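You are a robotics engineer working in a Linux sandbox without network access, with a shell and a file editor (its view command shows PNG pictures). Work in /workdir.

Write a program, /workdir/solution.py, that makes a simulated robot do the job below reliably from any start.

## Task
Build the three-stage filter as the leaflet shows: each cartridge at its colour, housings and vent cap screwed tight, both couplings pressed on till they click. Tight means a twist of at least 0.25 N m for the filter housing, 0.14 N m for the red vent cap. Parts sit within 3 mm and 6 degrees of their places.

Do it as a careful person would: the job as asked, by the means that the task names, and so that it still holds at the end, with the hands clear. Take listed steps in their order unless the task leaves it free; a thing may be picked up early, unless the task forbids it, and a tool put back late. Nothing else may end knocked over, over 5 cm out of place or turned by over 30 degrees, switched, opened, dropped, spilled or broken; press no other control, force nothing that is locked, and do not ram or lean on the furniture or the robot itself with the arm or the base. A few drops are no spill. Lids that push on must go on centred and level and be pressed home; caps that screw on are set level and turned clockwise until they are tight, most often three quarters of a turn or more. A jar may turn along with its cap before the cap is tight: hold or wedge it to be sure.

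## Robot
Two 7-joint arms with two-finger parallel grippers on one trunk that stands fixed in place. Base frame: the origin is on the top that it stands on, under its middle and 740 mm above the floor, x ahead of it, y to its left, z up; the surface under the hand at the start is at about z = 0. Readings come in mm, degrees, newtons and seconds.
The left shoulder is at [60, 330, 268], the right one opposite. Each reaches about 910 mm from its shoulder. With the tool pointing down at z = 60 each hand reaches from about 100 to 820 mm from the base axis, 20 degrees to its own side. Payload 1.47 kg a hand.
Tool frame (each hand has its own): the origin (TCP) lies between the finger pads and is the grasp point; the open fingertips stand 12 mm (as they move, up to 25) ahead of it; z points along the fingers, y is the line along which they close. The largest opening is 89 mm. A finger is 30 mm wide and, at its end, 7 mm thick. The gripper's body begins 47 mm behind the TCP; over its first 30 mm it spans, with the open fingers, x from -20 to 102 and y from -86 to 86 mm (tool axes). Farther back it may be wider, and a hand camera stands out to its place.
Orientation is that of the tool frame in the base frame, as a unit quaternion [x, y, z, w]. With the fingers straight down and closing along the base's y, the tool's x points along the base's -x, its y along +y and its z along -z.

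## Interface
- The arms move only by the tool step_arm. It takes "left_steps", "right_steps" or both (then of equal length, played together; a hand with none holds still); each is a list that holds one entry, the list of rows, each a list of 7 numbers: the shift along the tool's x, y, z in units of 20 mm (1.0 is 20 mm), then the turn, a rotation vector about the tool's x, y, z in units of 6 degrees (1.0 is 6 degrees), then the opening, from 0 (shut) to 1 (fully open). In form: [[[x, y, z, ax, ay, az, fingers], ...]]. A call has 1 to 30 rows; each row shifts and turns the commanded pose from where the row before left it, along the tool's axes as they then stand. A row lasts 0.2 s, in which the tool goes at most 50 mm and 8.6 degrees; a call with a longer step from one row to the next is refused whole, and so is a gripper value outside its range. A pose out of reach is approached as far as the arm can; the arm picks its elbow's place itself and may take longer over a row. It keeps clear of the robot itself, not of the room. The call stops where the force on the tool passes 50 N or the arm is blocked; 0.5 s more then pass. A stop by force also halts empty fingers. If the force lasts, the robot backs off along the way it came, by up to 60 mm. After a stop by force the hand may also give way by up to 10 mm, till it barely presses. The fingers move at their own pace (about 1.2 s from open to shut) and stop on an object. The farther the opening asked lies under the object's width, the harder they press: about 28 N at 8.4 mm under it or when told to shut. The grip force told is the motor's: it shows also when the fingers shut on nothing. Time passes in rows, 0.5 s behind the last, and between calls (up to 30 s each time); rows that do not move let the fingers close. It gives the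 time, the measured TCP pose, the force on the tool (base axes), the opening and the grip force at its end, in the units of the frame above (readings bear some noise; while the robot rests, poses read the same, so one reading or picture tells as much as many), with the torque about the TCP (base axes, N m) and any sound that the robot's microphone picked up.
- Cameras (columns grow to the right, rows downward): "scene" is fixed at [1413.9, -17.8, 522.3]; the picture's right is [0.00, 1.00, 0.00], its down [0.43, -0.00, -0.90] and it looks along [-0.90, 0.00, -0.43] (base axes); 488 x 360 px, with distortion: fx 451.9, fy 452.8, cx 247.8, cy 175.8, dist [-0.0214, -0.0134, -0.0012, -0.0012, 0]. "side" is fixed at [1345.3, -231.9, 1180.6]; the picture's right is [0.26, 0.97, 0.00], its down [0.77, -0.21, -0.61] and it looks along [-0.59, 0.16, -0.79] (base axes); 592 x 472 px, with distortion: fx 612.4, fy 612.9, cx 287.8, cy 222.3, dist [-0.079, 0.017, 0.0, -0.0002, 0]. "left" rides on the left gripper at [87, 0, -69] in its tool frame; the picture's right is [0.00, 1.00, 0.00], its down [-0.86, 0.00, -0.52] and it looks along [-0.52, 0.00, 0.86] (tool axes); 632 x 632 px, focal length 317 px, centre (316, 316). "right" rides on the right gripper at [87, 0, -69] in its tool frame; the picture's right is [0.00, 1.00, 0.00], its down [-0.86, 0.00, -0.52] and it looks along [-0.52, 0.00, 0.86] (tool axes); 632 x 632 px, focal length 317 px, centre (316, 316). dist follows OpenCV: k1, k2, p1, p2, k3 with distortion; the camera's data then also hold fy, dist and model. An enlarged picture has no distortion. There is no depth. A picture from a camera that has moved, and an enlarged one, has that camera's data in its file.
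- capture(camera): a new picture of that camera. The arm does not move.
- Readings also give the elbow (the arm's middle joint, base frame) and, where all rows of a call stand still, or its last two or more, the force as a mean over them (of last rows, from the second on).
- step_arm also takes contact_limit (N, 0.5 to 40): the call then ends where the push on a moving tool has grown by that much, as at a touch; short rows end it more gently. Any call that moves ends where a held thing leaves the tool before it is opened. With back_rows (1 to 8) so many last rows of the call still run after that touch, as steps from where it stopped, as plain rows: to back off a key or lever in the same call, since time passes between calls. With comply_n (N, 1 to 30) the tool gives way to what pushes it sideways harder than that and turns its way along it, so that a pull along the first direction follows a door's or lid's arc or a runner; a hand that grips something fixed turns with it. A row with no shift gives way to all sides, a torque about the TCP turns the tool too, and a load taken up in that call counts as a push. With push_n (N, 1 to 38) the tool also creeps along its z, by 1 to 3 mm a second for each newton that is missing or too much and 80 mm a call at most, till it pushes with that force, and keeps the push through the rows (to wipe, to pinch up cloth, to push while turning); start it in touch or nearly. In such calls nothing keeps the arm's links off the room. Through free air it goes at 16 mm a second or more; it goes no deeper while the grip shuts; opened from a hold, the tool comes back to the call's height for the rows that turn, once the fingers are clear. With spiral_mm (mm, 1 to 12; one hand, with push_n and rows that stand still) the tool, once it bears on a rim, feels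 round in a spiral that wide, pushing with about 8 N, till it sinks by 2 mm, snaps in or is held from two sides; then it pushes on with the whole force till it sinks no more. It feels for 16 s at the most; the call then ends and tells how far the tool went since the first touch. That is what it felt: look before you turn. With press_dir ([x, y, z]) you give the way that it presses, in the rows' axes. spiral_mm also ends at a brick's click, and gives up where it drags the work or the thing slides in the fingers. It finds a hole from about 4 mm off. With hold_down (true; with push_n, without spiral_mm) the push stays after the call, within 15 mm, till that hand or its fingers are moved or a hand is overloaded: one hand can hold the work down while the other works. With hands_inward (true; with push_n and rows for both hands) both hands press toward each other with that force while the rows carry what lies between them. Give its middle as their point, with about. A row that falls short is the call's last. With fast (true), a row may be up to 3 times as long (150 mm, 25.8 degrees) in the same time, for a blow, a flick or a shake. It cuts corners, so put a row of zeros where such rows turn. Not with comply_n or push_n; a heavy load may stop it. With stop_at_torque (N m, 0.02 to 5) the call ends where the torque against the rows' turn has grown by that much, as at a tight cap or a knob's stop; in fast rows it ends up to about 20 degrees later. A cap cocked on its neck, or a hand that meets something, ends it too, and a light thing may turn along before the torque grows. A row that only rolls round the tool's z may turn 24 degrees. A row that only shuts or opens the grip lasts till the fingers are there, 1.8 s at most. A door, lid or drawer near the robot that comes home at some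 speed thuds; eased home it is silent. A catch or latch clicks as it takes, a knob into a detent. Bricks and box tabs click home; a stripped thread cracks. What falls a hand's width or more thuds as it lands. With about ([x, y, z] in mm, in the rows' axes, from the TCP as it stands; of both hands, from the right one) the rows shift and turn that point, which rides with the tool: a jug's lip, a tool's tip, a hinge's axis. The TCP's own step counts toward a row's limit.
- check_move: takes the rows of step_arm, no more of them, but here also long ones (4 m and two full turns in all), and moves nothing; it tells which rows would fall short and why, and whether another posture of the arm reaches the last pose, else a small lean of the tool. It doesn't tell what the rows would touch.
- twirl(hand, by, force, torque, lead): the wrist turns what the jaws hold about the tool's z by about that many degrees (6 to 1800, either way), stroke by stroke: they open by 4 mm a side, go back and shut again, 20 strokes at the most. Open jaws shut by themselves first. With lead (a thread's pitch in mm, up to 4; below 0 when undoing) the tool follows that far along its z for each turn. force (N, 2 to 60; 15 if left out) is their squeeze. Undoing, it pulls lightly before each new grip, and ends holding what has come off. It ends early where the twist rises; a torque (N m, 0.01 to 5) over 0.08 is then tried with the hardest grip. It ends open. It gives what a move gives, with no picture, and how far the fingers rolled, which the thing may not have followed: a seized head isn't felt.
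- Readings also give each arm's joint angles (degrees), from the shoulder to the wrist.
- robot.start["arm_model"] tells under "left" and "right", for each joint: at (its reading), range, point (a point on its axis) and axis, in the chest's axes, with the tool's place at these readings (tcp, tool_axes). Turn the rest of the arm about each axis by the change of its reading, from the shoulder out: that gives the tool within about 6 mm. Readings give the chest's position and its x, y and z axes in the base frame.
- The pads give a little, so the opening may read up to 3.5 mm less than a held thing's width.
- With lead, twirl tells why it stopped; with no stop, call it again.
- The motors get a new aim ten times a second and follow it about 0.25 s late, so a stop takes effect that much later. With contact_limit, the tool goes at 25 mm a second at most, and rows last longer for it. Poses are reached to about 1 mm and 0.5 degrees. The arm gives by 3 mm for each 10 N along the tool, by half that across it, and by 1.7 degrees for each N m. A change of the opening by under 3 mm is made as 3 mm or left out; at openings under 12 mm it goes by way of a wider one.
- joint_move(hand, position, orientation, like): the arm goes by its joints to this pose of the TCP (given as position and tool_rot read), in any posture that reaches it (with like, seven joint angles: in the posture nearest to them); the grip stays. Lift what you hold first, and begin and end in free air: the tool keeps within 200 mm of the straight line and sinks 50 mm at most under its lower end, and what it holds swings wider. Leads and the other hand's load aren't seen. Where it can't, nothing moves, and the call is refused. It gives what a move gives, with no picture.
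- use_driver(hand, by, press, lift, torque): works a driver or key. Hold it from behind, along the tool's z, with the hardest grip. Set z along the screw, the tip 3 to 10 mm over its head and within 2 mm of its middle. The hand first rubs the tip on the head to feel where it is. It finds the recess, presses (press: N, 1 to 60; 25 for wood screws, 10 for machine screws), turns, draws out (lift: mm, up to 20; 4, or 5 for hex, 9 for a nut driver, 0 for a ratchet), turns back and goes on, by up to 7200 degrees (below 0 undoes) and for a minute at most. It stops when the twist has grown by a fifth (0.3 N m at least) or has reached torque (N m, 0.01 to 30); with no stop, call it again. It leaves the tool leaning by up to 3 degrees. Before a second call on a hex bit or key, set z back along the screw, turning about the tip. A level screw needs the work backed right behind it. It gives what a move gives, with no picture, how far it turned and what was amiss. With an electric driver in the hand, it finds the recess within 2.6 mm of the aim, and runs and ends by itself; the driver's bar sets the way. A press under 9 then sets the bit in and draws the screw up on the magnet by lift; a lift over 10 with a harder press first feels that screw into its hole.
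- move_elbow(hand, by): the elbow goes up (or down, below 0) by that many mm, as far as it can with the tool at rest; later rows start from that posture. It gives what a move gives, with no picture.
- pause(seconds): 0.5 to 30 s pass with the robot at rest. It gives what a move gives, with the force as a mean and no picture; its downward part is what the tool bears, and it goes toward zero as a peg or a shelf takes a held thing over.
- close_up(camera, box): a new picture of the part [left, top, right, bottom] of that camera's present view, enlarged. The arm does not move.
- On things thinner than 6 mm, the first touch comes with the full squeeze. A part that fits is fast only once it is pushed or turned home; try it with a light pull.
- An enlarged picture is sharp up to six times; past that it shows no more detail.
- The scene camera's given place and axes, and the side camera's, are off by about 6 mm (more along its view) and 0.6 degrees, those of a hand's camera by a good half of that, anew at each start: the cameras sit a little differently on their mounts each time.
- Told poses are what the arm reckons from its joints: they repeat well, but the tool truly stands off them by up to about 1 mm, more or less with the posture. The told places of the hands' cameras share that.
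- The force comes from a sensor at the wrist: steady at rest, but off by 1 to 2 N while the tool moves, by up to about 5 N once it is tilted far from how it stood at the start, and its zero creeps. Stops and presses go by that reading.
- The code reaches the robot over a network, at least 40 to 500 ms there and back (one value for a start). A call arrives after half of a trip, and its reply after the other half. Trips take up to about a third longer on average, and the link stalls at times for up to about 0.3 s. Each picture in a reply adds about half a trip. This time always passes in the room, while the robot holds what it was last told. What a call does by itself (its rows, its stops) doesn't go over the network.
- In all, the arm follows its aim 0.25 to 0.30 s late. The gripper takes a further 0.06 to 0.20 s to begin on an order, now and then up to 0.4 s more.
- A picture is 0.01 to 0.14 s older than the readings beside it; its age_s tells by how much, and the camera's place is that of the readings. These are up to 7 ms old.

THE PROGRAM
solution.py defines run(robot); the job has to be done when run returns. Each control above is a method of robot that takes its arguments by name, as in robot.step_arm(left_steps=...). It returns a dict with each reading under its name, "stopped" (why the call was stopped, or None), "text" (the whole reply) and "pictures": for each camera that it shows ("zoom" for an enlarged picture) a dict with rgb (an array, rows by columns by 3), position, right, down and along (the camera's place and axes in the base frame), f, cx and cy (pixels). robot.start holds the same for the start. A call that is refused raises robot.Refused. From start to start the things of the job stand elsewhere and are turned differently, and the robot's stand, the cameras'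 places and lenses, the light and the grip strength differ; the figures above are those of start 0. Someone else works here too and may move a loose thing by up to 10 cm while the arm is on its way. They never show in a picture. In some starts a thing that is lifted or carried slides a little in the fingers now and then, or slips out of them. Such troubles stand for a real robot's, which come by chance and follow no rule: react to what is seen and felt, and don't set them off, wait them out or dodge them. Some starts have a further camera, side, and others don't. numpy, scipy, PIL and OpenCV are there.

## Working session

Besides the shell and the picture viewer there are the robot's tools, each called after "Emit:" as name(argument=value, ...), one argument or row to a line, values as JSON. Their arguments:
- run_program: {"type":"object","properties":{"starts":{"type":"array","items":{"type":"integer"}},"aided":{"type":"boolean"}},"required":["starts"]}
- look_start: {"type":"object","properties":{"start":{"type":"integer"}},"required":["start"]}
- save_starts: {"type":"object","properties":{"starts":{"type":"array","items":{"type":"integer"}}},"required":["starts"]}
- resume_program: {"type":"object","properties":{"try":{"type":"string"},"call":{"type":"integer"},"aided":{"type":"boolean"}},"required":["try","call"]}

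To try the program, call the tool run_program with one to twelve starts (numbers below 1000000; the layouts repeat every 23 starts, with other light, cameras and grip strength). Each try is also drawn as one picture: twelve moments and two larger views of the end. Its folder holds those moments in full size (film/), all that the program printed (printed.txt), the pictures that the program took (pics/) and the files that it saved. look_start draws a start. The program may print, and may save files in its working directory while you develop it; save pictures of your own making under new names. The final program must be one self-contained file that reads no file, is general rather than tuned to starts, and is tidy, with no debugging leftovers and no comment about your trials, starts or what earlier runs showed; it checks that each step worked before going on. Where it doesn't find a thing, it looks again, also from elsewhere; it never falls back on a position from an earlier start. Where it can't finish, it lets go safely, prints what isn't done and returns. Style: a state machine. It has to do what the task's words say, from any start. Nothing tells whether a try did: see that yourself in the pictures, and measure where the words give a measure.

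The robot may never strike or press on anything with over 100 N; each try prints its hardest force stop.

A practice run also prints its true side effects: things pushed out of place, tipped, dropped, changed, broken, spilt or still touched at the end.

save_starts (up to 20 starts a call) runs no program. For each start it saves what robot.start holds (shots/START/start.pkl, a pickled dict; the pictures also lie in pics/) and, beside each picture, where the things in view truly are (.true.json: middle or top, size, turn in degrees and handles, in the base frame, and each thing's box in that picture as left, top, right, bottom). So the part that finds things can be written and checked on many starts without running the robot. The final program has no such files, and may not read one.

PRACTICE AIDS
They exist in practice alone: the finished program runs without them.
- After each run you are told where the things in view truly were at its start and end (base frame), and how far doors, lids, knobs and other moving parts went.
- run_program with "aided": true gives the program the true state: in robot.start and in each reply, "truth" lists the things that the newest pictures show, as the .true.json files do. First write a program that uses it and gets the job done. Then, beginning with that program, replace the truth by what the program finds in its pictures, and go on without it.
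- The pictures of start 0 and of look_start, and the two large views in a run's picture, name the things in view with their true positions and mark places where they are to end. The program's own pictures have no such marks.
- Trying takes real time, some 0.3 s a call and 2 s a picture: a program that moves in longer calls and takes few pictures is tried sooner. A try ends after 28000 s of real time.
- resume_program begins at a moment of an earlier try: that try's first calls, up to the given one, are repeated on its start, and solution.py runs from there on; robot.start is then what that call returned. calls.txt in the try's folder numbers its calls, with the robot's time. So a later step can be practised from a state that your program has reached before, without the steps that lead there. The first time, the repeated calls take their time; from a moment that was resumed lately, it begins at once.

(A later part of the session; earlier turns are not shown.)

```bash
cd /workdir && cat src/f_scene.py && cat tmp/z_debug.py && cat tmp/build.sh tmp/res.sh tmp/ed.py tmp/dg.py
```

```text
# ---------------------------------------------------------------- the model of the table top

WORK_AREA = box(WORLD, [-200, -680, 0], [1000, 680, 0])
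LEAST_SCORE = 0.25
LEAFLET_MARGIN = 6.0


class Thing:
    """One thing on the table. Its pose is None while it isn't known."""

    def __init__(self, kind, margin=1.0):
        self.kind, self.margin = kind, margin
        self.seat, self.is_inspected, self.is_home = None, False, False
        self.put(None)

    def put(self, pose):
        self.pose = pose
        self.shape = [solid.moved(pose) for solid in self.kind.solids] if pose else []
        self.keep_off(self.margin)

    def keep_off(self, margin):
        self.margin, self.solids = margin, [solid.moved(WORLD, margin) for solid in self.shape]


class Scene:
    def __init__(self):
        self.manifold, self.leaflet, self.board = Thing(MANIFOLD, 0.0), Thing(LEAFLET, LEAFLET_MARGIN), Thing(BOARD)
        kinds = [RING] * 3 + [HOUSING] * 3 + [*CARTRIDGES.values(), CAP, *COUPLINGS.values()]
        self.parts = [Thing(kind) for kind in kinds]
        self.things = [self.manifold, self.leaflet, self.board] + self.parts

    def seat_pose(self, seat, height):
        return Pose(self.manifold.pose.place([*seat.spot, height]), np.eye(3))

    def is_on_peg(self, ring):
        return min(length(level(ring.pose.at - self.board.pose.place([*peg, 0]))) for peg in PEGS) < 25

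    def is_flat_on_peg(self, ring):
        return self.is_on_peg(ring) and angle(ring.pose.axes[:, 2], UP) < 9

    def missing(self):
        return [thing for thing in self.things if not thing.pose]

    def solids(self, *without):
        """The obstacles; among them is a fence against the room, which the cameras don't survey."""
        spots = np.array([thing.pose.at for thing in self.parts if thing.pose] + [np.zeros(3)])
        low, high = np.minimum(spots.min(0) + 150, [60, -330, 0]), np.maximum(spots.max(0) - 150, [0, 330, 0])
        fence = Outside(box(WORLD, [low[0], low[1], -500], [900, high[1], 800]), 345)
        return [TABLE, fence] + MAST + [s for t in self.things if t not in without for s in t.solids]

    def screen(self, views, *without):
        solids = [solid for thing in self.things if thing not in without for solid in thing.shape]
        for view in views:
            view.hide_behind(solids)

    def find(self, thing, views, area=WORK_AREA):
        """Searches the views for a thing, and puts it where it shows best."""
        kind, tries = thing.kind, 9000
        self.screen(views, thing)
        if kind is MANIFOLD:
            stances = turned_stances(np.arange(0, 360, 2.5))
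        elif kind is LEAFLET:
            stances = turned_stances(bearing(self.manifold.pose.axes[:, 0]) + np.arange(-40, 41, 5))
            area, tries = box(self.manifold.pose, [-250, 110, 0], [250, 400, 0]), 30000
        else:
            stances = turned_stances(np.arange(0, 180, 5)) if kind is BOARD else resting_stances(kind)
        others = MAST + PEDESTALS + [s for t in self.things if t is not thing for s in t.shape]
        thing.put(None)
        for value, pose in search(kind, stances, views, area, tries=tries):
            core = np.array([[pose.place(solid.pose.at) for solid in kind.solids]])
            if value > LEAST_SCORE and clearance(core, np.zeros(core.shape[1]), others)[0] > 0.6 * kind.radius:
                thing.put(pose)
                return

    def find_ring(self, ring, views):
        """Looks for a ring on the board's free pegs, then on the table."""
        self.screen(views, ring)
        taken = [part.pose.at for part in self.parts if part.kind is RING and part.pose]
        for peg in PEGS if self.board.pose else []:
            pose = Pose(self.board.pose.place([*peg, PEG_TOP - 0.7]), np.eye(3))
            if all(length(pose.at - at) > 40 for at in taken):
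                pose = adjust(RING.figures, pose, views, freedom(shift=4), [6, 3])
                if score(RING, pose, views) > LEAST_SCORE:
                    ring.put(pose)
                    return
        self.find(ring, views)

    def measure(self, thing, views, errors, reaches=(5, 2.5, 1.2), guesses=()):
        """Corrects a thing's pose, or the best of other guesses, by the views; tells whether they show it there."""
        self.screen(views, thing)
        poses = [adjust(thing.kind.figures, guess, views, errors, reaches) for guess in (thing.pose, *guesses)]
        pose = max(poses, key=lambda pose: score(thing.kind, pose, views))
        is_there = score(thing.kind, pose, views) > LEAST_SCORE
        if is_there:
            thing.put(pose)
        return is_there

    def measure_slide(self, part, view, slides):
        """Corrects a held part's pose by the first of the kinds of slide that is about the best fit."""
        self.screen([view], part)
        poses = [part.pose] + [adjust(part.kind.figures, part.pose, [view], errors, reaches)
                               for errors in slides for reaches in ((4, 2, 1.2), (14, 8, 4, 2, 1.2))]
        scores = np.array([score(part.kind, pose, [view]) for pose in poses])
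        part.put(poses[np.argmax(1.15 * scores + 0.02 > scores.max())])

    def find_missing(self, views):
        for thing in self.missing():
            if thing.kind is RING:
                self.find_ring(thing, views)
            elif thing is self.manifold or self.manifold.pose:
                self.find(thing, views)



# ======== debug
import time,pickle,re
np.set_printoptions(precision=1,suppress=True,linewidth=200)
T0=time.time()
LOG=open('log.txt','w'); DBG={'truth':None,'n':0,'calls':0,'job':None}
def log(*a): print(*a,file=LOG,flush=True)
class Spy:
    def __init__(s,r):
        s.r=r; s.start=dict(r.start); s.Refused=r.Refused
        if RESUME:
            P={c:r.capture(camera=c)['pictures'][c] for c in('left','right')}; s.start['pictures']=P; DBG['calls']=2+RESUME_CALL
    def __getattr__(s,n):
        def f(**k):
            try: r=getattr(s.r,n)(**k)
            except s.Refused as e:
                R=DBG['job'].arms[0].readings; log('  REFUSED',n,k.get('hand'),np.array(k.get('like',[])),np.array(k.get('position',[])),'L',R['left_joint angles'],'R',R['right_joint angles'],e); raise
            DBG['calls']+=1
            if n=='joint_move':
                d=np.array(r[k['hand']+'_joint angles'])-k['like']; log(f"    #{DBG['calls']} joint_move {k['hand']}",np.array(k['like']).round(),np.array(k['position']).round(),*(['OFF',d] if np.abs(d).max()>4 else []))
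            if r.get('truth'): DBG['truth']=r['truth']
            h=k.get('hand') or ('left' if 'left_steps' in k else 'right' if 'right_steps' in k else None)
            if n in('step_arm','twirl') or r['stopped']:
                heard=re.findall(r'heard[^\n]*',r['text'])
                log(f"    #{DBG['calls']} {n} {h}",np.array(r[h+'_position']),'F',np.array(r[h+'_contact_force']),'o',r[h+'_opening'],r['stopped'] or '',*heard,*( [re.findall(r'(?:fingers rolled|strokes)[^\n]*',r['text']),'j7',r[h+'_joint angles'][6]] if n=='twirl' else []),'OUT' if 'out of reach' in r['text'] else '')
            return r
        return f
_view=View.__init__
def _init(s,p,m,sc):
    _view(s,p,m,sc); s.rgb=p['rgb']; s.picture=p; s.truth=DBG['truth']
View.__init__=_init
def true_of(t,pose):
    T=[x for x in DBG['truth'] or [] if all(w in x['name'] for w in t.kind.name.split())]
    if not T: return ''
    x=min(T,key=lambda x:length(pose.at-x['centre'])); return f"err {pose.at-x['centre']} ttilt {x['tilt']}"
def draw(v,figs,pose,name):
    im=np.ascontiguousarray(v.rgb[...,::-1])
    for f in figs:
        _,px,n,sc,ex,seen=trace(f,pose.at[None],pose.axes[None],v,16)
        for p in px[0][seen[0]]: cv2.circle(im,tuple((p*16).astype(int)),20,(0,255,255),-1,cv2.LINE_AA,4)
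    cv2.putText(im,name,(5,20),0,.6,(0,255,255),2); cv2.imwrite(f'd_{name}.jpg',im)
_measure=Scene.measure
def _m(s,t,views,errors,*a):
    p0=t.pose; ok=_measure(s,t,views,errors,*a); p=t.pose
    if len(views)<3:
        DBG['n']+=1; name=f"{DBG['n']:03d}_{DBG['state']}"
        log(f"  {name} {t.kind.name} ok={ok} sc={score(t.kind,p,views):.2f} at {p.at} tilt {angle(p.axes[:,2],UP):.1f} moved {p.at-p0.at} {angle(p.axes[:,2],p0.axes[:,2]):.1f}",true_of(t,p))
        draw(views[-1],t.kind.figures,p,name)
        if DBG['truth']: pickle.dump((t.kind.name,tuple(p0),tuple(p),[(v.picture,v.bias.copy(),v.depths,v.truth) for v in views],errors),open(f'm_{name}.pkl','wb'))
    return ok
Scene.measure=_m
_slide=Scene.measure_slide
def _s(s,t,view,slides):
    p0=t.pose; _slide(s,t,view,slides); p=t.pose; views=[view]
    DBG['n']+=1; name=f"{DBG['n']:03d}_{DBG['state']}"
    log(f"  {name} {t.kind.name} sc={score(t.kind,p0,views):.2f}>{score(t.kind,p,views):.2f} at {p.at} tilt {angle(p.axes[:,2],UP):.1f} moved {p.at-p0.at} {angle(p.axes[:,2],p0.axes[:,2]):.1f}",true_of(t,p))
    draw(view,t.kind.figures,p,name)
    if DBG['truth']: pickle.dump((t.kind.name,tuple(p0),tuple(p),[(v.picture,v.bias.copy(),v.depths,v.truth) for v in views],slides),open(f'm_{name}.pkl','wb'))
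Scene.measure_slide=_s
_unev=unevenness
def unevenness(view,face,radius):
    u=_unev(view,face,radius); a=angle(view.camera().at-face.at,face.axes[:,2]); log(f'  uneven {u:.3f} at {min(a,180-a):.0f} deg'); return u
def _wrap(n):
    f=getattr(Job,n)
    def g(s):
        DBG['state']=n; t0=time.process_time()
        log(f"{n} call {DBG['calls']} t={s.arms[0].readings['t']:.0f} cpu={t0:.0f} wall={time.time()-T0:.0f}",s.part.kind.name if s.part and n!='choose' else '')
        if n=='choose':
            pickle.dump(dict(things=[(tuple(t.pose) if t.pose else None,[x for st in ASSEMBLY for x in st].index(t.seat) if t.seat else None,t.is_home,t.is_inspected) for t in s.scene.things],mounts=[a.bias for a in s.arms]),open(f"state_{DBG['calls']}.pkl",'wb'))
        try: r=f(s)
        except Setback as e: log('SETBACK',e); raise
        if n in('calibrate','survey'):
            log('  manifold',s.scene.manifold.pose.at,round(bearing(s.scene.manifold.pose.axes[:,0]),2),[np.round(a.bias,2).tolist() for a in s.arms],'missing',[t.kind.name for t in s.scene.missing()])
            if n=='calibrate': log('  ',[(t.kind.name[:5],true_of(t,t.pose)[4:-8]) for t in s.scene.things[1:] if t.pose])
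            if n=='calibrate': pickle.dump([(v.picture,[a.bias is v.bias for a in s.arms].index(True),v.depths) for v in s.views],open('calib.pkl','wb'))
        if n=='choose' and r==s.fetch: log('  plan',s.part.kind.name,s.transfer.pick.arm.side,'slant',round(angle(s.transfer.hold.tool.axes[:,2],-UP)),'stop',s.transfer.stop and s.transfer.stop.at,f'{time.process_time()-t0:.0f}s')
        return r
    g.__name__=n; setattr(Job,n,g)
for n in 'raise_arms survey calibrate look_further inspect choose fetch set_aside set_on_seat tip_ring fetch_ring set_ring press_ring screw_tight press_coupling check recover finish roll_closer put_back let_down withdraw'.split(): _wrap(n)
def run(robot):
    j=Job(Spy(robot)); DBG['job']=j
    if RESUME:
        S=pickle.loads(bytes.fromhex(RESUME)); seats=[x for st in ASSEMBLY for x in st]
        for t,(p,k,h,i) in zip(j.scene.things,S['things']): t.put(p and Pose(*p)); t.seat=None if k is None else seats[k]; t.is_home=h; t.is_inspected=i
        for a,m in zip(j.arms,S['mounts']): a.bias[:len(m)]=m; a.asked=a.opening
        j.is_calibrated=True; j.raise_arms=j.choose; j.arm=j.arms[0]
    j.run(); log('END',DBG['calls'])
RESUME=None; RESUME_CALL=0
#!/bin/bash
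# usage: build.sh [extra files] ; concatenates src and extras into solution.py
cd /workdir; cat src/*.py "$@" > solution.py; python3 -m py_compile solution.py && rm -rf __pycache__
#!/bin/bash
# usage: res.sh state.pkl [extras]; builds the debug program that resumes from that state
f=$1; shift
python3 -c "import re;print('RESUME=%r; RESUME_CALL=%s'%(open('$f','rb').read().hex(),re.search(r'state_(\d+)','$f').group(1)))" > /workdir/tmp/z_resume.py
/workdir/tmp/build.sh tmp/z_debug.py tmp/z_resume.py "$@"
def sub(f,a,b):
    f='/workdir/'+(f if '/' in f else 'src/'+f)
    s=open(f).read(); assert s.count(a)>=1,(f,a); open(f,'w').write(s.replace(a,b))
import sys,re,glob,collections,numpy as np
for d in sorted(glob.glob(f'/workdir/runs/{sys.argv[1]}_*')):
    try: L=open(d+'/log.txt').read().splitlines()
    except FileNotFoundError: continue
    st=collections.Counter(); notes=[]; state=''; part=''; touches=0; un=[]; plans=[]
    def flush():
        if state=='set_on_seat' and touches>1: notes.append(f'{touches} touches {part}')
    for l in L:
        m=re.match(r'([a-z_]+) call (\d+) t=(\d+) cpu=(\d+) wall=(\d+) ?(.*)',l)
        if m: flush(); state,call,t,cpu,wall,part=m.groups(); st[state]+=1; touches=0; continue
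        if 'changed by as much' in l and not l.startswith('SET'): touches+=1
        if l.startswith('SETBACK'): notes.append(f'@{call} {state}: {l[8:75]}')
        if 'REFUSED' in l: st['refused']+=1
        if ' OFF ' in l:
            v=np.abs(np.array(re.findall(r'-?\d+\.\d*',l.split(' OFF ')[1]),float)).max()
            if v>12: notes.append(f'@{call} joints off {v:.0f}')
        if 'missing [' in l and not l.endswith('[]'): notes.append(l[l.index('missing'):])
        m=re.search(r'uneven ([\d.]+)',l)
        if m: un.append(float(m.group(1)))
        m=re.match(r'  plan (\w+) ?\w* (left|right) slant (\d+) stop (\S+)',l)
        if m: plans.append(m.group(1)[:2]+m.group(2)[0].upper()+m.group(3)+('' if m.group(4)=='None' else '*'))
        m=re.search(r'F \[\s*(\S+)\s+(\S+)\s+(\S+?)\s*\]',l)
        if m and state not in('press_coupling',):
            f=np.linalg.norm([float(x) for x in m.groups()])
            if f>9: notes.append(f'{l.split()[0]} {state} F{f:.0f}')
        m=re.match(r'  (\d+)_(\w+) (.*?) (?:ok=(\w+) )?sc=(?:([\d.]+)>)?(-?[\d.]+) at (\[.*?\]) tilt ([\d.]+) moved (\[.*?\]) ([\d.]+)(?: err (\[.*?\]) ttilt (\d+))?',l)
        if m:
            n,s,name,ok,s0,sc,at,tilt,mv,rot,err,tt=m.groups(); V=lambda x:np.array(x.strip('[]').split(),float)
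            why=[]
            if float(sc)<(0.3 if ok else 0.15): why.append(f'sc {sc}')
            if s0 and (np.abs(V(mv)).max()>0 or float(rot)>0): why.append(f'slide {s0}>{sc} {mv} {rot}')
            if err and (np.linalg.norm(V(err)[:2])>2.2 or abs(V(err)[2])>3.2): why.append(f'err {err}')
            if err and abs(float(tilt)-float(tt))>5 and 'ring' not in name: why.append(f'tilt {tilt} vs {tt}')
            if why: notes.append(f'{n}_{s} {name[:7]} '+' '.join(why))
    u=[x for x in un if 0.045<x<0.13]
    print(d[14:],f't={t} cpu={cpu} wall={wall}',' '.join(plans),{k:st[k] for k in('survey','press_ring','screw_tight','press_coupling','roll_closer','put_back','refused') if st[k]},u or '','END' if L[-1].startswith('END') else 'CUT')
    seen=collections.Counter()
    for n in notes:
        k=re.sub(r'[@#]\d+','',n); seen[k]+=1
        if seen[k]<=1: print('    ',n)
```

```bash
cd /workdir && cat src/d_vision.py && ls runs | tail -20 && nproc
```

```text
# ---------------------------------------------------------------- seeing

LENS = np.array([87.0, 0.0, -69.0])
# A bias is what an arm's readings are off by: its camera's shift and turn, then the arm's own shift.
LIKELY_BIAS = np.array([3, 3, 3, 0.4, 0.4, 0.4, 1, 1, 1])


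def hand_solids(tool, opening):
    """The parts of a hand that hide things from its camera."""
    y, tip = opening / 2, fingertip(opening)
    solids = [box(tool, [-30, -70, -150], [30, 70, -44])]
    for low, high in (([-17, y + 1, tip - 40], [17, y + 9, tip + 1]),
                      ([-10, y + 6, tip - 50], [10, y + 22, tip - 5]),
                      ([-17, y, -90], [17, 92, tip - 38])):
        solids.append(box(tool, low, high))
        solids.append(box(tool, [low[0], -high[1], low[2]], [high[0], -low[1], high[2]]))
    return solids


class View:
    """A picture from a hand's camera. All views of one arm share its bias."""

    def __init__(self, picture, bias, screens):
        axes = np.array([picture["right"], picture["down"], picture["along"]], float).T
        self.told = Pose(np.array(picture["position"], float), Rotation.from_matrix(axes).as_matrix())
        self.bias, self.focal = bias, picture["f"]
        self.centre = np.array([picture["cx"], picture["cy"]]) - 0.5
        self.size = np.array(picture["rgb"].shape[1::-1])
        self.screens, self.shadows = screens, {}
        self.hide_behind([])
        logs = np.log(cv2.GaussianBlur(picture["rgb"].astype(np.float32), (0, 0), 0.8) + 8)
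        red, green, blue = np.moveaxis(logs, -1, 0)
        self.tones = np.stack([red - green, blue - green, (red + green + blue) / 3])
        plain = (np.hypot(*self.tones[:2]) < 0.2) & (green > 4.2)
        if plain.mean() > 0.03:
            self.tones -= np.median(self.tones[:, plain], axis=1)[:, None, None]
        self.maps = {}

    def camera(self, change=0.0):
        bias = self.bias + change
        return self.told.shifted(bias[6:]).then(Pose(bias[:3], turn(bias[3:6])))

    def hide_behind(self, solids):
        """From now on, what lies behind these solids or the robot counts as not seen."""
        rows, columns = np.indices(self.size[::-1] // 4 + 1) * 4 + 1.5
        rays = np.stack([columns - self.centre[0], rows - self.centre[1], 0 * rows + self.focal], -1)
        camera = self.camera()
        rays = rays / self.focal @ camera.axes.T
        self.shadows = {solid: self.shadows[solid] if solid in self.shadows
                        else solid.ray_lengths(camera.at, rays) for solid in self.screens + solids}
        self.depths = np.min([np.full(rays.shape[:2], np.inf), *self.shadows.values()], 0)

    def project(self, points, camera=None):
        """Pixels and depths of points."""
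        local = (camera or self.camera()).local(points)
        depth = np.maximum(local[..., 2], 1.0)
        return local[..., :2] * (self.focal / depth)[..., None] + self.centre, depth

    def sees(self, pixels, depth):
        inside = ((pixels > 2) & (pixels < self.size - 3)).all(-1) & (depth > 1)
        return inside & (depth < self.read(self.depths, pixels / 4 - 0.4))

    @staticmethod
    def read(image, pixels):
        index = np.clip(pixels + 0.5, 0, np.array(image.shape[::-1]) - 1).astype(int)
        return image[index[..., 1], index[..., 0]]

    def map(self, colour):
        """How much each pixel has of a colour: about 0 on the table, 1 on that colour."""
        if colour not in self.maps:
            self.maps[colour] = np.float32(COLOURS[colour](*self.tones))
        return self.maps[colour]


def share(values):
    return np.clip(values, 0, 1)


def spread_out(values):
    return cv2.dilate(np.float32(values), np.ones((7, 7)))


def closed_up(values):
    return cv2.morphologyEx(np.float32(values), cv2.MORPH_CLOSE, np.ones((7, 7)))


COLOURS = {
    "red": lambda r, b, tone: share((r + b) / 0.6),
    "blue": lambda r, b, tone: share((b - r) / 0.7),
    "green": lambda r, b, tone: share(np.minimum(-r, -b) / 0.22),
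    "brass": lambda r, b, tone: share((-b - np.abs(r)) / 0.5),
    "orange": lambda r, b, tone: share(np.minimum(r, -b) / 0.4),
    "wood": lambda r, b, tone: share(np.minimum(r / 0.2, -b / 0.3)),
    "cream": lambda r, b, tone: (np.clip((r - b) / 0.15, -0.7, 1.4) * share((tone + 0.8) / 0.3)
                                 * (1 - spread_out(share((r - b - 0.45) / 0.2)))),
    "light": lambda r, b, tone: np.clip(tone, -0.5, 0.8) / 0.35,
    "paper": lambda r, b, tone: closed_up(np.clip(tone, -0.5, 0.8) / 0.35),
    "dark": lambda r, b, tone: np.clip(-tone, -0.2, 1.5) / 0.6,
    "inlet": lambda r, b, tone: spread_out(share((b - r) / 0.7)) * spread_out(share((-b - np.abs(r)) / 0.5)),
}


class Band:
    """A coloured stretch of a round body. At a closed end, the end face has that colour too."""

    def __init__(self, colour, low, high, radius, closed=(True, True), offset=(0, 0), faces=None):
        self.colour, self.ends, self.radius = colour, (low, high), radius
        self.closed, self.offset, self.faces = closed, np.array([*offset, 0.0]), faces

    def outline(self, eye, count):
        """Points of the outline as seen from eyes, the way along it at each, and the way out."""
        eye = eye - self.offset
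        middle = np.arctan2(eye[:, 1], eye[:, 0])[:, None]
        limb = np.arccos(np.minimum(self.radius / length(eye[:, :2]), 1))[:, None]
        steps = (np.arange(count) + 0.5) / count
        pieces = []
        for z, sign, closed in zip(self.ends, (-1, 1), self.closed):
            behind = (closed & (sign * (eye[:, 2] - z) > 0))[:, None]
            span = np.where(behind, 2 * np.pi - 2 * limb, 2 * limb)
            out = heading(np.degrees(middle + np.where(behind, limb, -limb) + span * steps))
            along = np.cross(UP, out) * (self.radius * span / count)[..., None]
            pieces.append((self.radius * out + z * UP, along, np.where(behind[..., None], out, sign * UP)))
        height = self.ends[1] - self.ends[0]
        steps = steps[::2] + 0.5 / count if height < self.radius else steps
        for sign in (-1, 1):
            out = heading(np.degrees(middle + sign * limb + 0 * steps))
            points = self.radius * out + (self.ends[0] + height * steps)[:, None] * UP
            pieces.append((points, 0 * out + UP * height / len(steps) * (limb > 0)[..., None], out))
        points, along, out = (np.concatenate(piece, 1) for piece in zip(*pieces))
        if self.faces:
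            along = along * (self.faces * (eye[:, 2] - self.ends[0]) > 0)[:, None, None]
        return points + self.offset, along, out


class Face:
    """A coloured flat polygon that shows from one side."""

    def __init__(self, colour, corners, side):
        self.colour, self.corners, self.side = colour, np.array(corners, float), np.array(side, float)

    def outline(self, eye, count):
        edges = np.roll(self.corners, -1, 0) - self.corners
        counts = np.ceil(1.5 * count * length(edges) / length(edges).max()).astype(int)
        middle = self.corners.mean(0)
        points = np.vstack([corner + edge * ((np.arange(n) + 0.5) / n)[:, None]
                            for corner, edge, n in zip(self.corners, edges, counts)])
        shown = ((eye - middle) @ self.side > 0)[:, None, None]
        along = np.repeat(edges / counts[:, None], counts, 0) * shown
        return points + 0 * along, along, points - middle + 0 * along


def trace(figure, at, axes, view, count):
    """A figure's outline in a view, for several poses: its points in the thing's frame, their
    pixels, outward normals, pixels to a mm, the length each stands for, and which ones show."""
    camera = view.camera()
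    eye = np.einsum("nji,nj->ni", axes, camera.at - at)
    local, along, out = figure.outline(eye, count)
    normal = np.cross(along, unit(local - eye[:, None]))
    extent = length(normal)
    normal = unit(normal) * np.sign((normal * out).sum(-1))[..., None]
    back = np.swapaxes(axes, 1, 2)
    points = at[:, None] + local @ back
    pixels, depth = view.project(points, camera)
    outward = view.project(points + normal @ back, camera)[0] - pixels
    return local, pixels, unit(outward), length(outward), extent, view.sees(pixels, depth) & (extent > 0)


def evidence(figures, at, axes, views, margin, count=4):
    """For several poses, how clearly the pictures show the figures' outlines: 0 to 1."""
    total, weight = np.zeros(len(at)), np.zeros(len(at))
    for view in views:
        found, shown, whole = 0.0, 0.0, 1e-6
        for figure in figures:
            _, pixels, normals, scale, extent, seen = trace(figure, at, axes, view, count)
            step = normals * np.maximum(margin * scale, 1.5)[..., None]
            image = view.map(figure.colour)
            contrast = np.clip(view.read(image, pixels - step) - view.read(image, pixels + step), -0.3, 1)
            found += (contrast * extent * seen).sum(1)
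            shown += (extent * seen).sum(1)
            whole += extent.sum(1)
        total += found / whole
        weight += shown / whole
    return total / (weight + 0.15 * np.sqrt(len(views)))


def unevenness(view, face, radius):
    """How much a round face's colour varies in a view, apart from a steady shading."""
    spots = grid(*[np.linspace(-radius, radius, 17)] * 2, [0.0])
    pixels, depth = view.project(face.place(spots))
    seen = view.sees(pixels, depth) & (length(spots) < radius)
    tones = np.array([view.read(tone, pixels[seen]) for tone in view.tones]).T
    plane = spots[seen] + UP
    return np.sqrt(((tones - plane @ np.linalg.lstsq(plane, tones, rcond=None)[0]) ** 2).sum() / max(seen.sum(), 1))


def find_edges(figure, pose, view, reach):
    """Outline points (thing's frame), with normal, nearest colour edge and pixel noise of each."""
    local, pixels, normals, scale, extent, seen = (
        v[0] for v in trace(figure, pose.at[None], pose.axes[None], view, 16))
    stride = np.maximum(reach * scale / 12, 0.45)
    offsets = np.arange(-16, 17)
    probes = np.float32(pixels[:, None] + (stride[:, None] * offsets)[..., None] * normals[:, None])
    profiles = cv2.remap(view.map(figure.colour), probes[..., 0], probes[..., 1], cv2.INTER_LINEAR,
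                         borderMode=cv2.BORDER_REPLICATE)
    drop = -5.0 * gaussian_filter1d(profiles, 2.0, axis=1, order=1)
    best = (np.minimum(drop, 1.5) * np.exp(-(offsets / 18) ** 2))[:, 3:-3].argmax(1) + 3
    before, peak, after = (drop[np.arange(len(best)), best + k] for k in (-1, 0, 1))
    place = offsets[best] + np.clip(0.5 * (before - after) / (before - 2 * peak + after - 1e-9), -0.5, 0.5)
    good = seen & (peak > 0.2) & (peak >= np.maximum(before, after))
    noise = 2 * stride * np.sqrt(np.maximum(1, 12 * stride / np.maximum(extent * scale, 1e-3)))
    edges = pixels + (place * stride)[:, None] * normals
    return local[good], normals[good], edges[good], noise[good], 2 * stride[good]


def adjust(figures, pose, views, freedom, reaches, biases=()):
    """Shifts and turns a pose until the figures' outlines lie on the pictures' edges.

    Each row of freedom is a likely error of the pose: a shift and a turn, in base axes.
    The given biases are corrected along with it, and the outlines may swell or shrink a little."""
    freedom, count = np.array(freedom, float), len(freedom)
    values = np.concatenate([np.zeros(count + 1), *(bias / LIKELY_BIAS for bias in biases)])

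    def moved(values):
        change = values[:count] @ freedom
        return Pose(pose.at + change[:3], turn(change[3:]) @ pose.axes)

    def biases_in(values):
        return values[count + 1:].reshape(-1, len(LIKELY_BIAS)) * LIKELY_BIAS

    def misfits(values):
        now, tried = moved(values), biases_in(values)
        errors = []
        for view, (local, normals, edges, noise, tolerance) in zip(views, samples):
            change = sum(new - bias for new, bias in zip(tried, biases) if bias is view.bias)
            pixels, depth = view.project(now.place(local), view.camera(change))
            miss = ((pixels - edges) * normals).sum(1) + 0.3 * values[count] * view.focal / depth
            errors.append(np.sign(miss) * np.sqrt(np.log1p((miss / tolerance) ** 2)) * tolerance / noise)
        return np.concatenate(errors + [values])

    for reach in reaches:
        samples = [[np.concatenate(v) for v in zip(*(find_edges(f, moved(values), view, reach) for f in figures))]
                   for view in views]
        values = least_squares(misfits, values, max_nfev=10).x
        for bias, new in zip(biases, biases_in(values)):
            bias[:] = new
    return moved(values)


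def freedom(shift=0.0, lift=0.0, lean=0.0, spin=0.0):
    """Likely errors of a pose, for adjust."""
    rows = np.diag([shift, shift, lift, lean, lean, spin])
    return rows[rows.any(1)]


040_start27
040_start28
040_start29
040_start30
040_start31
040_start32
041_start28
042_start28
043_start23
044_start31
044_start34
044_start37
044_start38
044_start42
045_start38
046_start23
047_start23
048_start34
049_start34
050_start42
2
```

```bash
cd /workdir && ls -t tmp | head -20 && cat tmp/z_exp.py && cat runs/050_start42/log.txt | head -40 && tail -30 runs/047_start23/log.txt
```

```text
z_resume.py
z_exp.py
m.png
q2.py
q1.py
sl.py
dg.py
e4.py
z_debug.py
e3.py
u4.py
st.sh
u3.py
e2.py
u2.py
u1.py
ev.py
e1.py
t7.py
a.txt

def _seat(self):
    part, seat = self.part, self.seat
    reach = self.planner.mounting(self.arm, part, seat, self.hold_now())
    arm = self.start(reach, f"mount the {part.kind.name}")
    part.put(arm.pose.then(self.in_hand))
    resting = self.carrying_to(self.scene.seat_pose(seat, seat.rests))
    height = seat.meets - seat.rests
    log('resting',resting.at-arm.bias[6:])
    for off in OFFS:
        off=np.array([*off,0.])
        log('OFF',off)
        arm.settle(resting.shifted(off+UP * (height + 10)), 8.0)
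        arm.glide(resting.shifted(off - 5 * UP), 1.2, contact_limit=3)
        t0=arm.readings['t']
        arm.play([np.zeros(6)]*2, push_n=PUSH, spiral_mm=5, press_dir=(-UP@arm.aim.axes).tolist())
        t=arm.readings['text']; log('  T %.0f'%(arm.readings['t']-t0),[l for l in t.splitlines() if not re.match(r'(left_|right_|t:|chest|\w+ joints allow)',l)], 'torque',arm.readings[arm.side+'_torque'])
        arm.aim=arm.pose
        arm.rise(height+10,3.0)
        arm.look(arm.pose.at,100); log('   truth',true_of(part,arm.pose.then(self.in_hand)))
    return None
Job.set_on_seat=_seat
OFFS=[(0,0),(-2,-2),(3,0),(-5,-3)]; PUSH=8
choose call 85 t=148 cpu=1 wall=95 
  plan vent cap right slant 0 stop None 0s
fetch call 85 t=148 cpu=1 wall=95 vent cap
    #86 joint_move right [ -39.  -19.   -3.  157.   20.   54. -145.] [ 301. -468.  110.]
    #87 joint_move right [ -17.  -22.    0.  156.    0.   46. -152.] [ 360. -421.  128.]
    #88 step_arm right [ 360.3 -420.7  127.8] F [ 0.2 -0.1  0.3] o 40.9  
  001_fetch vent cap ok=True sc=0.84 at [ 359.1 -421.2   10. ] tilt 0.0 moved [-0.9  0.   0. ] 0.0 err [0.1 0.8 0. ] ttilt 0
    #91 step_arm right [ 358.4 -420.3  128.1] F [ 0.3 -0.2  0.2] o 40.9  
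    #92 step_arm right [ 357.9 -420.2   40.6] F [0.3 0.  0.3] o 40.9  
    #93 step_arm right [ 358.4 -420.3   33.1] F [ 0.5 -0.1  0.4] o 40.9  
    #94 step_arm right [ 358.2 -420.2   32.9] F [ 0.4 -0.1  0.5] o 24.1  
    #95 step_arm right [ 357.7 -419.9  128.2] F [0.5 0.1 0.3] o 24.1  
    #96 joint_move right [  8. -12. -11. 146.  -1.  45. -92.] [ 425. -342.  132.]
    #97 joint_move right [ 31.  -1. -19. 136.  -0.  45. -33.] [ 472. -244.  128.] OFF [-8.2  0.1  8.1  0.   0.3 -0.2 -0.4]
resting [ 471.1 -243.4   81.9]
OFF [0. 0. 0.]
    #98 step_arm right [ 470.4 -243.8   98.2] F [0.3 0.  0.4] o 24.1  
    #99 step_arm right [ 471.7 -244.4   80.5] F [ 0.8 -0.5  1. ] o 24.1 stopped in row 17 (right hand): the force on the tool changed by as much as was asked; the commanded pose now lies on the row's line, as far along as the tool got 
    #100 step_arm right [ 471.6 -244.5   80.4] F [-0.4  0.   1.3] o 24.1 stopped in row 2 (right hand): it sank and bears again, or is held from two sides; the commanded pose is now the measured one 
  T 7 ['the right tool went since the first touch: [-0.1, -0.1, -0.1]', 'stopped in row 2 (right hand): it sank and bears again, or is held from two sides; the commanded pose is now the measured one'] torque [0.0, 0.01, 0.0]
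    #101 step_arm right [ 471.9 -244.3   96. ] F [ 0.3 -0.3 -0.1] o 24.1  
   truth err [ 1.   0.  -1.8] ttilt 0
OFF [-2. -2.  0.]
    #104 step_arm right [ 469.3 -245.5   97.5] F [ 0.6  0.2 -0.1] o 24.1  
    #105 step_arm right [ 470.  -245.1   85.6] F [ 0.9 -0.1  0.6] o 24.1 stopped in row 13 (right hand): the force on the tool changed by as much as was asked; the commanded pose now lies on the row's line, as far along as the tool got 
    #106 step_arm right [ 471.4 -244.3   80.2] F [1.1 0.  0.6] o 24.1 stopped in row 2 (right hand): it sank and bears again, or is held from two sides; the commanded pose is now the measured one 
  T 7 ['the right tool went since the first touch: [0.7, 0.3, -4.4]', 'stopped in row 2 (right hand): it sank and bears again, or is held from two sides; the commanded pose is now the measured one'] torque [-0.06, 0.08, 0.03]
    #107 step_arm right [ 471.5 -244.    96.2] F [0.2 0.1 0.1] o 24.1  
   truth err [ 1.5  0.1 -2. ] ttilt 0
OFF [3. 0. 0.]
    #110 step_arm right [ 474.  -242.5   97.4] F [ 0.6 -0.2  0.1] o 24.1  
    #111 step_arm right [ 473.8 -244.4   98.2] F [ 0.3 -0.3  0.2] o 24.1  
    #112 step_arm right [ 474.9 -244.3   86. ] F [0.2 0.  0.7] o 24.1 stopped in row 13 (right hand): the force on the tool changed by as much as was asked; the commanded pose now lies on the row's line, as far along as the tool got 
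    #113 step_arm right [ 471.3 -244.3   80.2] F [ 0.9 -0.2  1.3] o 24.1 stopped in row 2 (right hand): it sank and bears again, or is held from two sides; the commanded pose is now the measured one 
  T 6 ['the right tool went since the first touch: [-3.9, -0.2, -6.0]', 'stopped in row 2 (right hand): it sank and bears again, or is held from two sides; the commanded pose is now the measured one'] torque [0.01, 0.02, 0.01]
    #114 step_arm right [ 471.3 -244.5   96.3] F [ 0.1 -0.3 -0.1] o 24.1  
   truth err [ 0.4 -0.4 -1.6] ttilt 0
OFF [-5. -3.  0.]
    #117 step_arm right [ 466.5 -246.    97.8] F [0.3 0.  0.2] o 24.1  
    #118 step_arm right [ 466.2 -246.1   86. ] F [-0.1 -0.1  0.4] o 24.1 stopped in row 13 (right hand): the force on the tool changed by as much as was asked; the commanded pose now lies on the row's line, as far along as the tool got tail: cannot open 'runs/047_start23/log.txt' for reading: No such file or directory
```

```bash
cd /workdir && ls runs/046_start23 runs/048_start34 | grep -v -E '^(d_|m_)' | head -40; grep -l "would fall short" runs/*/*.txt | head; grep -h -i "check_move" runs/045_start38/*.txt | head -5; head -c 2500 runs/045_start38/log.txt
```

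```text
runs/046_start23:
calls.txt
film
film.png
pics
printed.txt
solution.py

runs/048_start34:
calls.txt
film
film.png
log.txt
pics
printed.txt
solution.py
state_133.pkl
x_10.jpg
x_2.jpg
x_3.jpg
x_40.jpg
runs/004_start0/printed.txt
runs/045_start38/printed.txt
160 341.7 s check_move
161 341.9 s check_movehead: cannot open 'runs/045_start38/log.txt' for reading: No such file or directory
```

```bash
cd /workdir && for r in 046_start23 048_start34 049_start34; do echo == $r; cut -c1-170 runs/$r/log.txt | grep -v joint_move | head -40; done
```

```text
== 046_start23
== 048_start34
choose call 133 t=336 cpu=1 wall=262 
    #138 step_arm right [ 528.9 -145.8  131.9] F [-0.4  0.2  0.1] o 66.0  
  001_choose seal ring ok=True sc=0.87 at [ 529.8 -145.5   21.3] tilt 0.0 moved [0.6 0.5 0. ] 0.0 
    #141 step_arm right [ 528.3 -147.1  131.8] F [-0.6  0.1  0.2] o 66.0  
    #142 step_arm right [ 528.2 -146.7   48.8] F [-0.6  0.2  0.2] o 66.0  
    #143 step_arm right [ 528.  -146.3   37.5] F [-0.5  0.3  0.4] o 66.0  
    #144 step_arm right [ 528.1 -146.2   37.9] F [-1.3 -0.2  3. ] o 58.4  
    #145 step_arm right [ 528.3 -146.5   38.6] F [-0.5  0.1  0.3] o 58.4  
grip 58.4 27.1
    #149 step_arm right [ 528.1 -146.4   42.1] F [-0.4  0.3  0.3] o 53.6 stopped in row 2 (right hand): the held thing left the tool; the commanded pose is now the measur
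    #151 step_arm right [ 528.1 -146.3   41.8] F [-0.4  0.4  0.4] o 58.4  
grip 58.4 27.8
    #155 step_arm right [ 529.  -147.2   49.7] F [-0.4  0.4  0.7] o 51.6 stopped in row 5 (right hand): the held thing left the tool; the commanded pose is now the measur
    #157 step_arm right [ 528.7 -147.    51.6] F [-0.6  0.4  0.2] o 51.6  
grip 51.6 0.0
    #161 step_arm right [ 528.6 -146.3   91.7] F [-0.5  0.3  0.3] o 51.6  
grip 51.6 0.0
END 164
== 049_start34
choose call 133 t=336 cpu=0 wall=2 
    #138 step_arm right [ 529.7 -145.8  131.7] F [-0.4  0.1  0.1] o 66.0  
  001_choose seal ring ok=True sc=0.87 at [ 529.8 -145.5   21.3] tilt 0.0 moved [0.5 0.5 0. ] 0.0 
OFF -2.0 right
    #141 step_arm right [ 527.1 -145.6  131.4] F [-0.5  0.2  0.2] o 66.0  
    #142 step_arm right [ 527.3 -146.2   48.7] F [-0.5  0.1  0.1] o 66.0  
    #143 step_arm right [ 527.5 -146.    37.4] F [-0.3  0.2  0.3] o 66.0  
    #144 step_arm right [ 527.3 -146.1   37.5] F [-0.6  0.3  0.6] o 58.4  
    #145 step_arm right [ 532.7 -147.3   43.7] F [ 0.7 -0.3  1.4] o 54.5  
    #146 step_arm right [ 538.2 -149.3   42.2] F [0.  0.4 0. ] o 57.6  
    #147 step_arm right [ 541.8 -149.8   39.2] F [-1.5  0.6  2.9] o 58.4  
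    #148 step_arm right [ 541.5 -149.7   38.2] F [-0.2  0.3  0.2] o 64.3  
    #149 step_arm right [ 541.5 -150.1  133.1] F [-0.2  0.4  0.1] o 64.3  
  002_choose seal ring ok=True sc=0.87 at [ 446.  -122.    21.3] tilt 0.0 moved [-1.4  1.3  0. ] 0.0 
OFF 0.0 right
    #153 step_arm right [ 444.2 -124.4  131.9] F [-0.4  0.3  0.1] o 64.3  
    #154 step_arm right [ 444.6 -124.4   49.2] F [-0.4  0.1  0.4] o 64.3  
    #155 step_arm right [ 444.5 -124.2   37.2] F [-0.2  0.1  0.5] o 64.3  
    #156 step_arm right [ 444.5 -124.3   37.5] F [-0.4  0.1  0.6] o 58.4  
    #157 step_arm right [ 443.1 -128.6   43. ] F [-0.4  0.4  0.2] o 57.2  
    #158 step_arm right [ 441.5 -134.4   42.3] F [-0.6  0.2  0.2] o 56.8  
    #159 step_arm right [ 440.8 -137.    38.8] F [-0.4  1.   1.7] o 58.4  
    #160 step_arm right [ 440.5 -137.4   38.2] F [-0.5  0.1  0.2] o 64.3  
    #161 step_arm right [ 440.4 -138.1  132.7] F [-0.4  0.3  0.2] o 64.3  
  003_choose seal ring ok=True sc=0.87 at [ 364.2 -100.    21.3] tilt 0.0 moved [-1.2  0.3  0. ] 0.0 
OFF 2.0 right
    #166 step_arm right [360.1 -99.6 131.3] F [-0.4 -0.1  0.1] o 64.3  
    #167 step_arm right [359.9 -99.7  49. ] F [-0.3  0.1  0.4] o 64.3  
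    #168 step_arm right [ 359.7 -100.2   37.4] F [-0.2  0.2  0.4] o 64.3  
    #169 step_arm right [ 359.9 -100.1   37.8] F [0.5 0.2 1.7] o 52.4  
    #170 step_arm right [355.  -98.2  42.5] F [-0.6  0.   0.3] o 52.4  
    #171 step_arm right [349.1 -96.9  42.6] F [-0.7  0.   0.2] o 52.4  
    #172 step_arm right [346.  -96.5  37.7] F [-0.6  0.1  0.4] o 52.4  
    #173 step_arm right [346.  -96.4  37.7] F [-0.7  0.1  0.5] o 64.3  
    #174 step_arm right [345.6 -95.9 133.3] F [-0.6  0.1  0.1] o 64.3  
END 174cut: runs/046_start23/log.txt: No such file or directory
```

```bash
cd /workdir && tail -32 runs/049_start34/solution.py; grep -i -B1 -A3 "fall short" runs/045_start38/printed.txt | head -30; grep -n -i "check_move" -A6 runs/045_start38/solution.py | head -30; grep -i -E "reach" runs/004_start0/printed.txt | cut -c1-250 | head
```

```text
    j=Job(Spy(robot)); DBG['job']=j
    if RESUME:
        S=pickle.loads(bytes.fromhex(RESUME)); seats=[x for st in ASSEMBLY for x in st]
        for t,(p,k,h,i) in zip(j.scene.things,S['things']): t.put(p and Pose(*p)); t.seat=None if k is None else seats[k]; t.is_home=h; t.is_inspected=i
        for a,m in zip(j.arms,S['mounts']): a.bias[:len(m)]=m; a.asked=a.opening
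        j.is_calibrated=True; j.raise_arms=j.choose; j.arm=j.arms[0]
    j.run(); log('END',DBG['calls'])
RESUME=None; RESUME_CALL=0
RESUME='8004954a0b0000000000007d94288c067468696e6773945d9428288c166e756d70792e5f636f72652e6d756c74696172726179948c0c5f7265636f6e7374727563749493948c056e756d7079948c076e6461727261799493944b0085944301629487945294284b014b03859468068c0564747970659493948c02663894898887945294284b038c013c944e4e4e4affffffff4affffffff4b00749462894318bdea3425941e7c40934c2c1eed204440000000000000000094749462680568084b008594680a87945294284b014b034b0386946812894348b31170e6ffffef3fed3f388f403934bf0000000000000000ec3f388f4039343fb31170e6ffffef3f000000000000000000000000000000000000000000000000000000000000f03f9474946286944e8989749428680568084b008594680a87945294284b014b0385946812894318895e59dbe1017a40aac6833a9a117440000000000000000094749462680568084b008594680a87945294284b014b034b0386946812894348c227935338dfef3ff448ffceebe0b6bf0000000000000000f448ffceebe0b63fc227935338dfef3f000000000000000000000000000000000000000000000000ffffffffffffef3f9474946286944e8989749428680568084b008594680a87945294284b014b0385946812894318fe80c96aa1017c40014e01ce40995ec0000000000000000094749462680568084b008594680a87945294284b014b034b0386946812894348f2d2a32c07e1eebfa63025568ecad0bf0000000000000000a63025568ecad03ff3d2a32c07e1eebf000000000000000000000000000000000000000000000000ffffffffffffef3f9474946286944e8989749428680568084b008594680a87945294284b014b0385946812894318b40837bf288a8040eea624dc594062c0cdcccccccc4c354094749462680568084b008594680a87945294284b014b034b0386946812894348af54cf4ea5ffef3ff4a431f4d80b83bf0000000000000000f4a431f4d80b833faf54cf4ea5ffef3f000000000000000000000000000000000000000000000000000000000000f03f9474946286944e8989749428680568084b008594680a87945294284b014b0385946812894318c30c2a148df67b40fb1fd9536cd05ec0cdcccccccc4c354094749462680568084b008594680a87945294284b014b034b0386946812894348a96ffa7540ffef3f11923f81ccad8bbf000000000000000011923f81ccad8b3fa96ffa7540ffef3f000000000000000000000000000000000000000000000000010000000000f03f9474946286944e8989749428680568084b008594680a87945294284b014b038594681289431849749ab9c4d77640c819dfa9681259c0cdcccccccc4c354094749462680568084b008594680a87945294284b014b034b03869468128943489328a25033ffef3f3106af6be99c8cbf00000000000000003106af6be99c8c3f9328a25033ffef3f000000000000000000000000000000000000000000000000000000000000f03f9474946286944e89897494286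80568084b008594680a87945294284b014b0385946812894318a18609fc7e838b402601587a523839c00000000000803c4094749462680568084b008594680a87945294284b014b034b0386946812894348000000000000000071615d2e1adeeebfd51d572e05e0d0bf0000000000000000d51d572e05e0d0bf71615d2e1adeee3f000000000000f0bf000000000000000000000000000000009474946286944e8989749428680568084b008594680a87945294284b014b0385946812894318f4733a2489a687403309cc0ac4883dc00000000000803c4094749462680568084b008594680a87945294284b014b034b03869468128943480000000000000000266f48f2d175dbbfb5ae29e89ce7ecbf0000000000000000b6ae29e89ce7ecbf256f48f2d175db3f000000000000f0bf000000000000000000000000000000009474946286944e8989749428680568084b008594680a87945294284b014b0385946812894318dfa04b5c37f188404e9575e5710765c00000000000803c4094749462680568084b008594680a87945294284b014b034b0386946812894348000000000000000076242bfdcc8eedbfff0a781eb485d8bf0000000000000000000b781eb485d8bf74242bfdcc8eed3fffffffffffffefbf000000000000000000000000000000009474946286944e8989749428680568084b008594680a87945294284b014b038594681289431827728ed22a606740f2e444bffd8d5f40000000000000454094749462680568084b008594680a87945294284b014b034b0386946812894348a6a2872f4d71e93f2210a4357a68e33f00000000000000002210a4357a68e3bfa6a2872f4d71e93f000000000000000000000000000000000000000000000000ffffffffffffef3f9474946286944e8989749428680568084b008594680a87945294284b014b0385946812894318401d766470446c40d1ee96d6af9b49c0000000000000454094749462680568084b008594680a87945294284b014b034b0386946812894348bfefd83175ffef3f04610cca0f90873f000000000000000004610cca0f9087bfbfefd83175ffef3f000000000000000000000000000000000000000000000000000000000000f03f9474946286944e8989749428680568084b008594680a87945294284b014b038594681289431838ee50efad8e534091fe44b6a1e764c0000000000000454094749462680568084b008594680a87945294284b014b034b03869468128943485df9b8d9070bef3f459a699b6e11cf3f0000000000000000459a699b6e11cfbf5df9b8d9070bef3f000000000000000000000000000000000000000000000000010000000000f03f9474946286944e8989749428680568084b008594680a87945294284b014b038594681289431892cae66a3df78240da3c7ba420274e400000000000004c4094749462680568084b008594680a87945294284b014b034b0386946812894348000000000000f03f000000000000000000000000000000000000000000000000000000000000f03f000000000000000000000000000000000000000000000000000000000000f03f9474946286944b0068038c067363616c6172949394680f8c02623194898887945294284b038c017c944e4e4e4affffffff4af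fffffff4b00749462430101948694529489749428680568084b008594680a87945294284b014b0385946812894318754e320c0d896640de7adf8a491b4240000000000000294094749462680568084b008594680a87945294284b014b034b038694681289434800000000000000003663193ea637e63fe1016e31b807e73f0000000000000000e1016e31b807e73f3763193ea637e6bf000000000000f0bf000000000000000000000000000000009474946286944e8989749428680568084b008594680a87945294284b014b0385946812894318bf5c31db8631624097714f99fc8133c0000000000080374094749462680568084b008594680a87945294284b014b034b0386946812894348c0a0518d3fdfef3f7066327467deb6bf00000000000000007066327467deb63fc0a0518d3fdfef3f000000000000000000000000000000000000000000000000feffffffffffef3f9474946286944e89897494658c066d6f756e7473945d9428680568084b008594680a87945294284b014b0985946812894348f618f8f3de70e5bfbda8b64c8228ecbfe631a56a469fee3f1cbf3499ea0cc9bf01e2c06c33bad2bfecf5d081401bcd3faac624b40f83f3bf3b19e20eb3ccf1bfce2486cc5fe3d6bf94749462680568084b008594680a87945294284b014b0985946812894348a209adec9fc7fdbf8a1e6274d322efbf829675d2813a12c0ccdcea2baf80c4bf38326348c534a83fd036f73558b68e3fb1c237d16384f33fd19c579227c9f13f104a4885b5c2bbbf9474946265752e'; RESUME_CALL=131

OFFS=[-2.0,0.0,2.0]
def _tip(self):
  for ring,off in zip([p for p in self.scene.parts if p.kind is RING],OFFS):
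    self.part=ring
    reach = self.planner.tip(ring)
    arm = self.start(reach, "tip a ring up")
    planned = ring.pose.at
    self.find_again([arm.look(planned, 140)], freedom(shift=4))
    pinch, rolled, shifted = (pose.shifted(ring.pose.at - planned) for pose in reach.poses[-3:])
    toward = unit(level(shifted.at - rolled.at))
    pinch, rolled, shifted = (p.shifted((1.2+off)*toward) for p in (pinch,rolled,shifted))
    log('OFF',off,arm.side)
    self.come_down(pinch, 12.0)
    arm.jaws(52)
    rolled=rolled.shifted(0.8*UP)
    arm.go(rolled, 2.5)
    arm.go(rolled.shifted(6*toward), 2.0)
    arm.go(rolled.shifted(9.5*toward-4.5*UP), 2.0)
    arm.jaws(64)
    arm.rise(HOVER, 8.0)
  return None
Job.tip_ring=_tip
chest axes: [[1.0, 0.0, 0.0], [0.0, 1.0, 0.0], [0.0, 0.0, 1.0]]
right hand would fall short: row 1, 2, 4, 5 (row 1: the arm would meet the robot's body; short by 10.0 mm and 0.0 degrees; another posture of the arm reaches the last pose) ['stopped', 'text', 'right hand would fall short', 'pictures']
right hand would fall short: row 3, 4 (row 3: the arm would meet the other arm; short by 19.0 mm and 0.0 degrees; no clear posture reaches the last pose from here)
1902:    r=robot.check_move(right_steps=[[[0,0,0.5,0,0,0,0.74]]*2+[[0,0,-3,0,0,0,0.74]]*3])
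1903-    print(r['text'], [k for k in r])
1904:    r=robot.check_move(right_steps=[[[1,0,0,0,0,0,0.74],[-1,1,0,0,0,0,.74],[0,-2,0,0,0,0,.74],[-1,1,0,0,0,0,.74]]])
1905-    print(r['text'])
step_arm {} -> None [] 3.4 [514.0, -202.4, 296.2] F [0.1, -0.2, 0.2] T [0.02, 0.01, 0.01] op 88.8 0.2 J [152.9, -97.8, -37.4, 99.7, -90.5, 143.1, -175.3] | ['right hand out of reach, approached as far as the arm can: row 9 (row 9: joint 7 at its end 
right hand out of reach, approached as far as the arm can: row 9 (row 9: joint 7 at its end (1 is at the shoulder); short by 8.0 mm and 4.0 degrees)
{'stopped': <class 'NoneType'>, 'text': <class 'str'>, 't': <class 'float'>, 'left_position': <class 'list'>, 'left_tool_rot': <class 'list'>, 'left_contact_force': <class 'list'>, 'left_torque': <class 'list'>, 'left_opening': <class 'float'>, 'left
step_arm {} -> None [] 6.9 [514.1, -200.6, 296.4] F [-0.2, -0.2, -0.1] T [0.03, -0.01, 0.0] op 88.8 0.0 J [152.0, -96.9, -38.6, 99.3, -89.0, 141.6, -175.1] | ['right hand out of reach, approached as far as the arm can: row 1 (row 1: joint 7 at its en
{'stopped': None, 'text': 'right hand would fall short: row 1 (row 1: joint 7 at its end (1 is at the shoulder); short by 557.0 mm and 0.0 degrees; another posture of the arm reaches the last pose)', 'right hand would fall short': 'row 1 (row 1: join
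```

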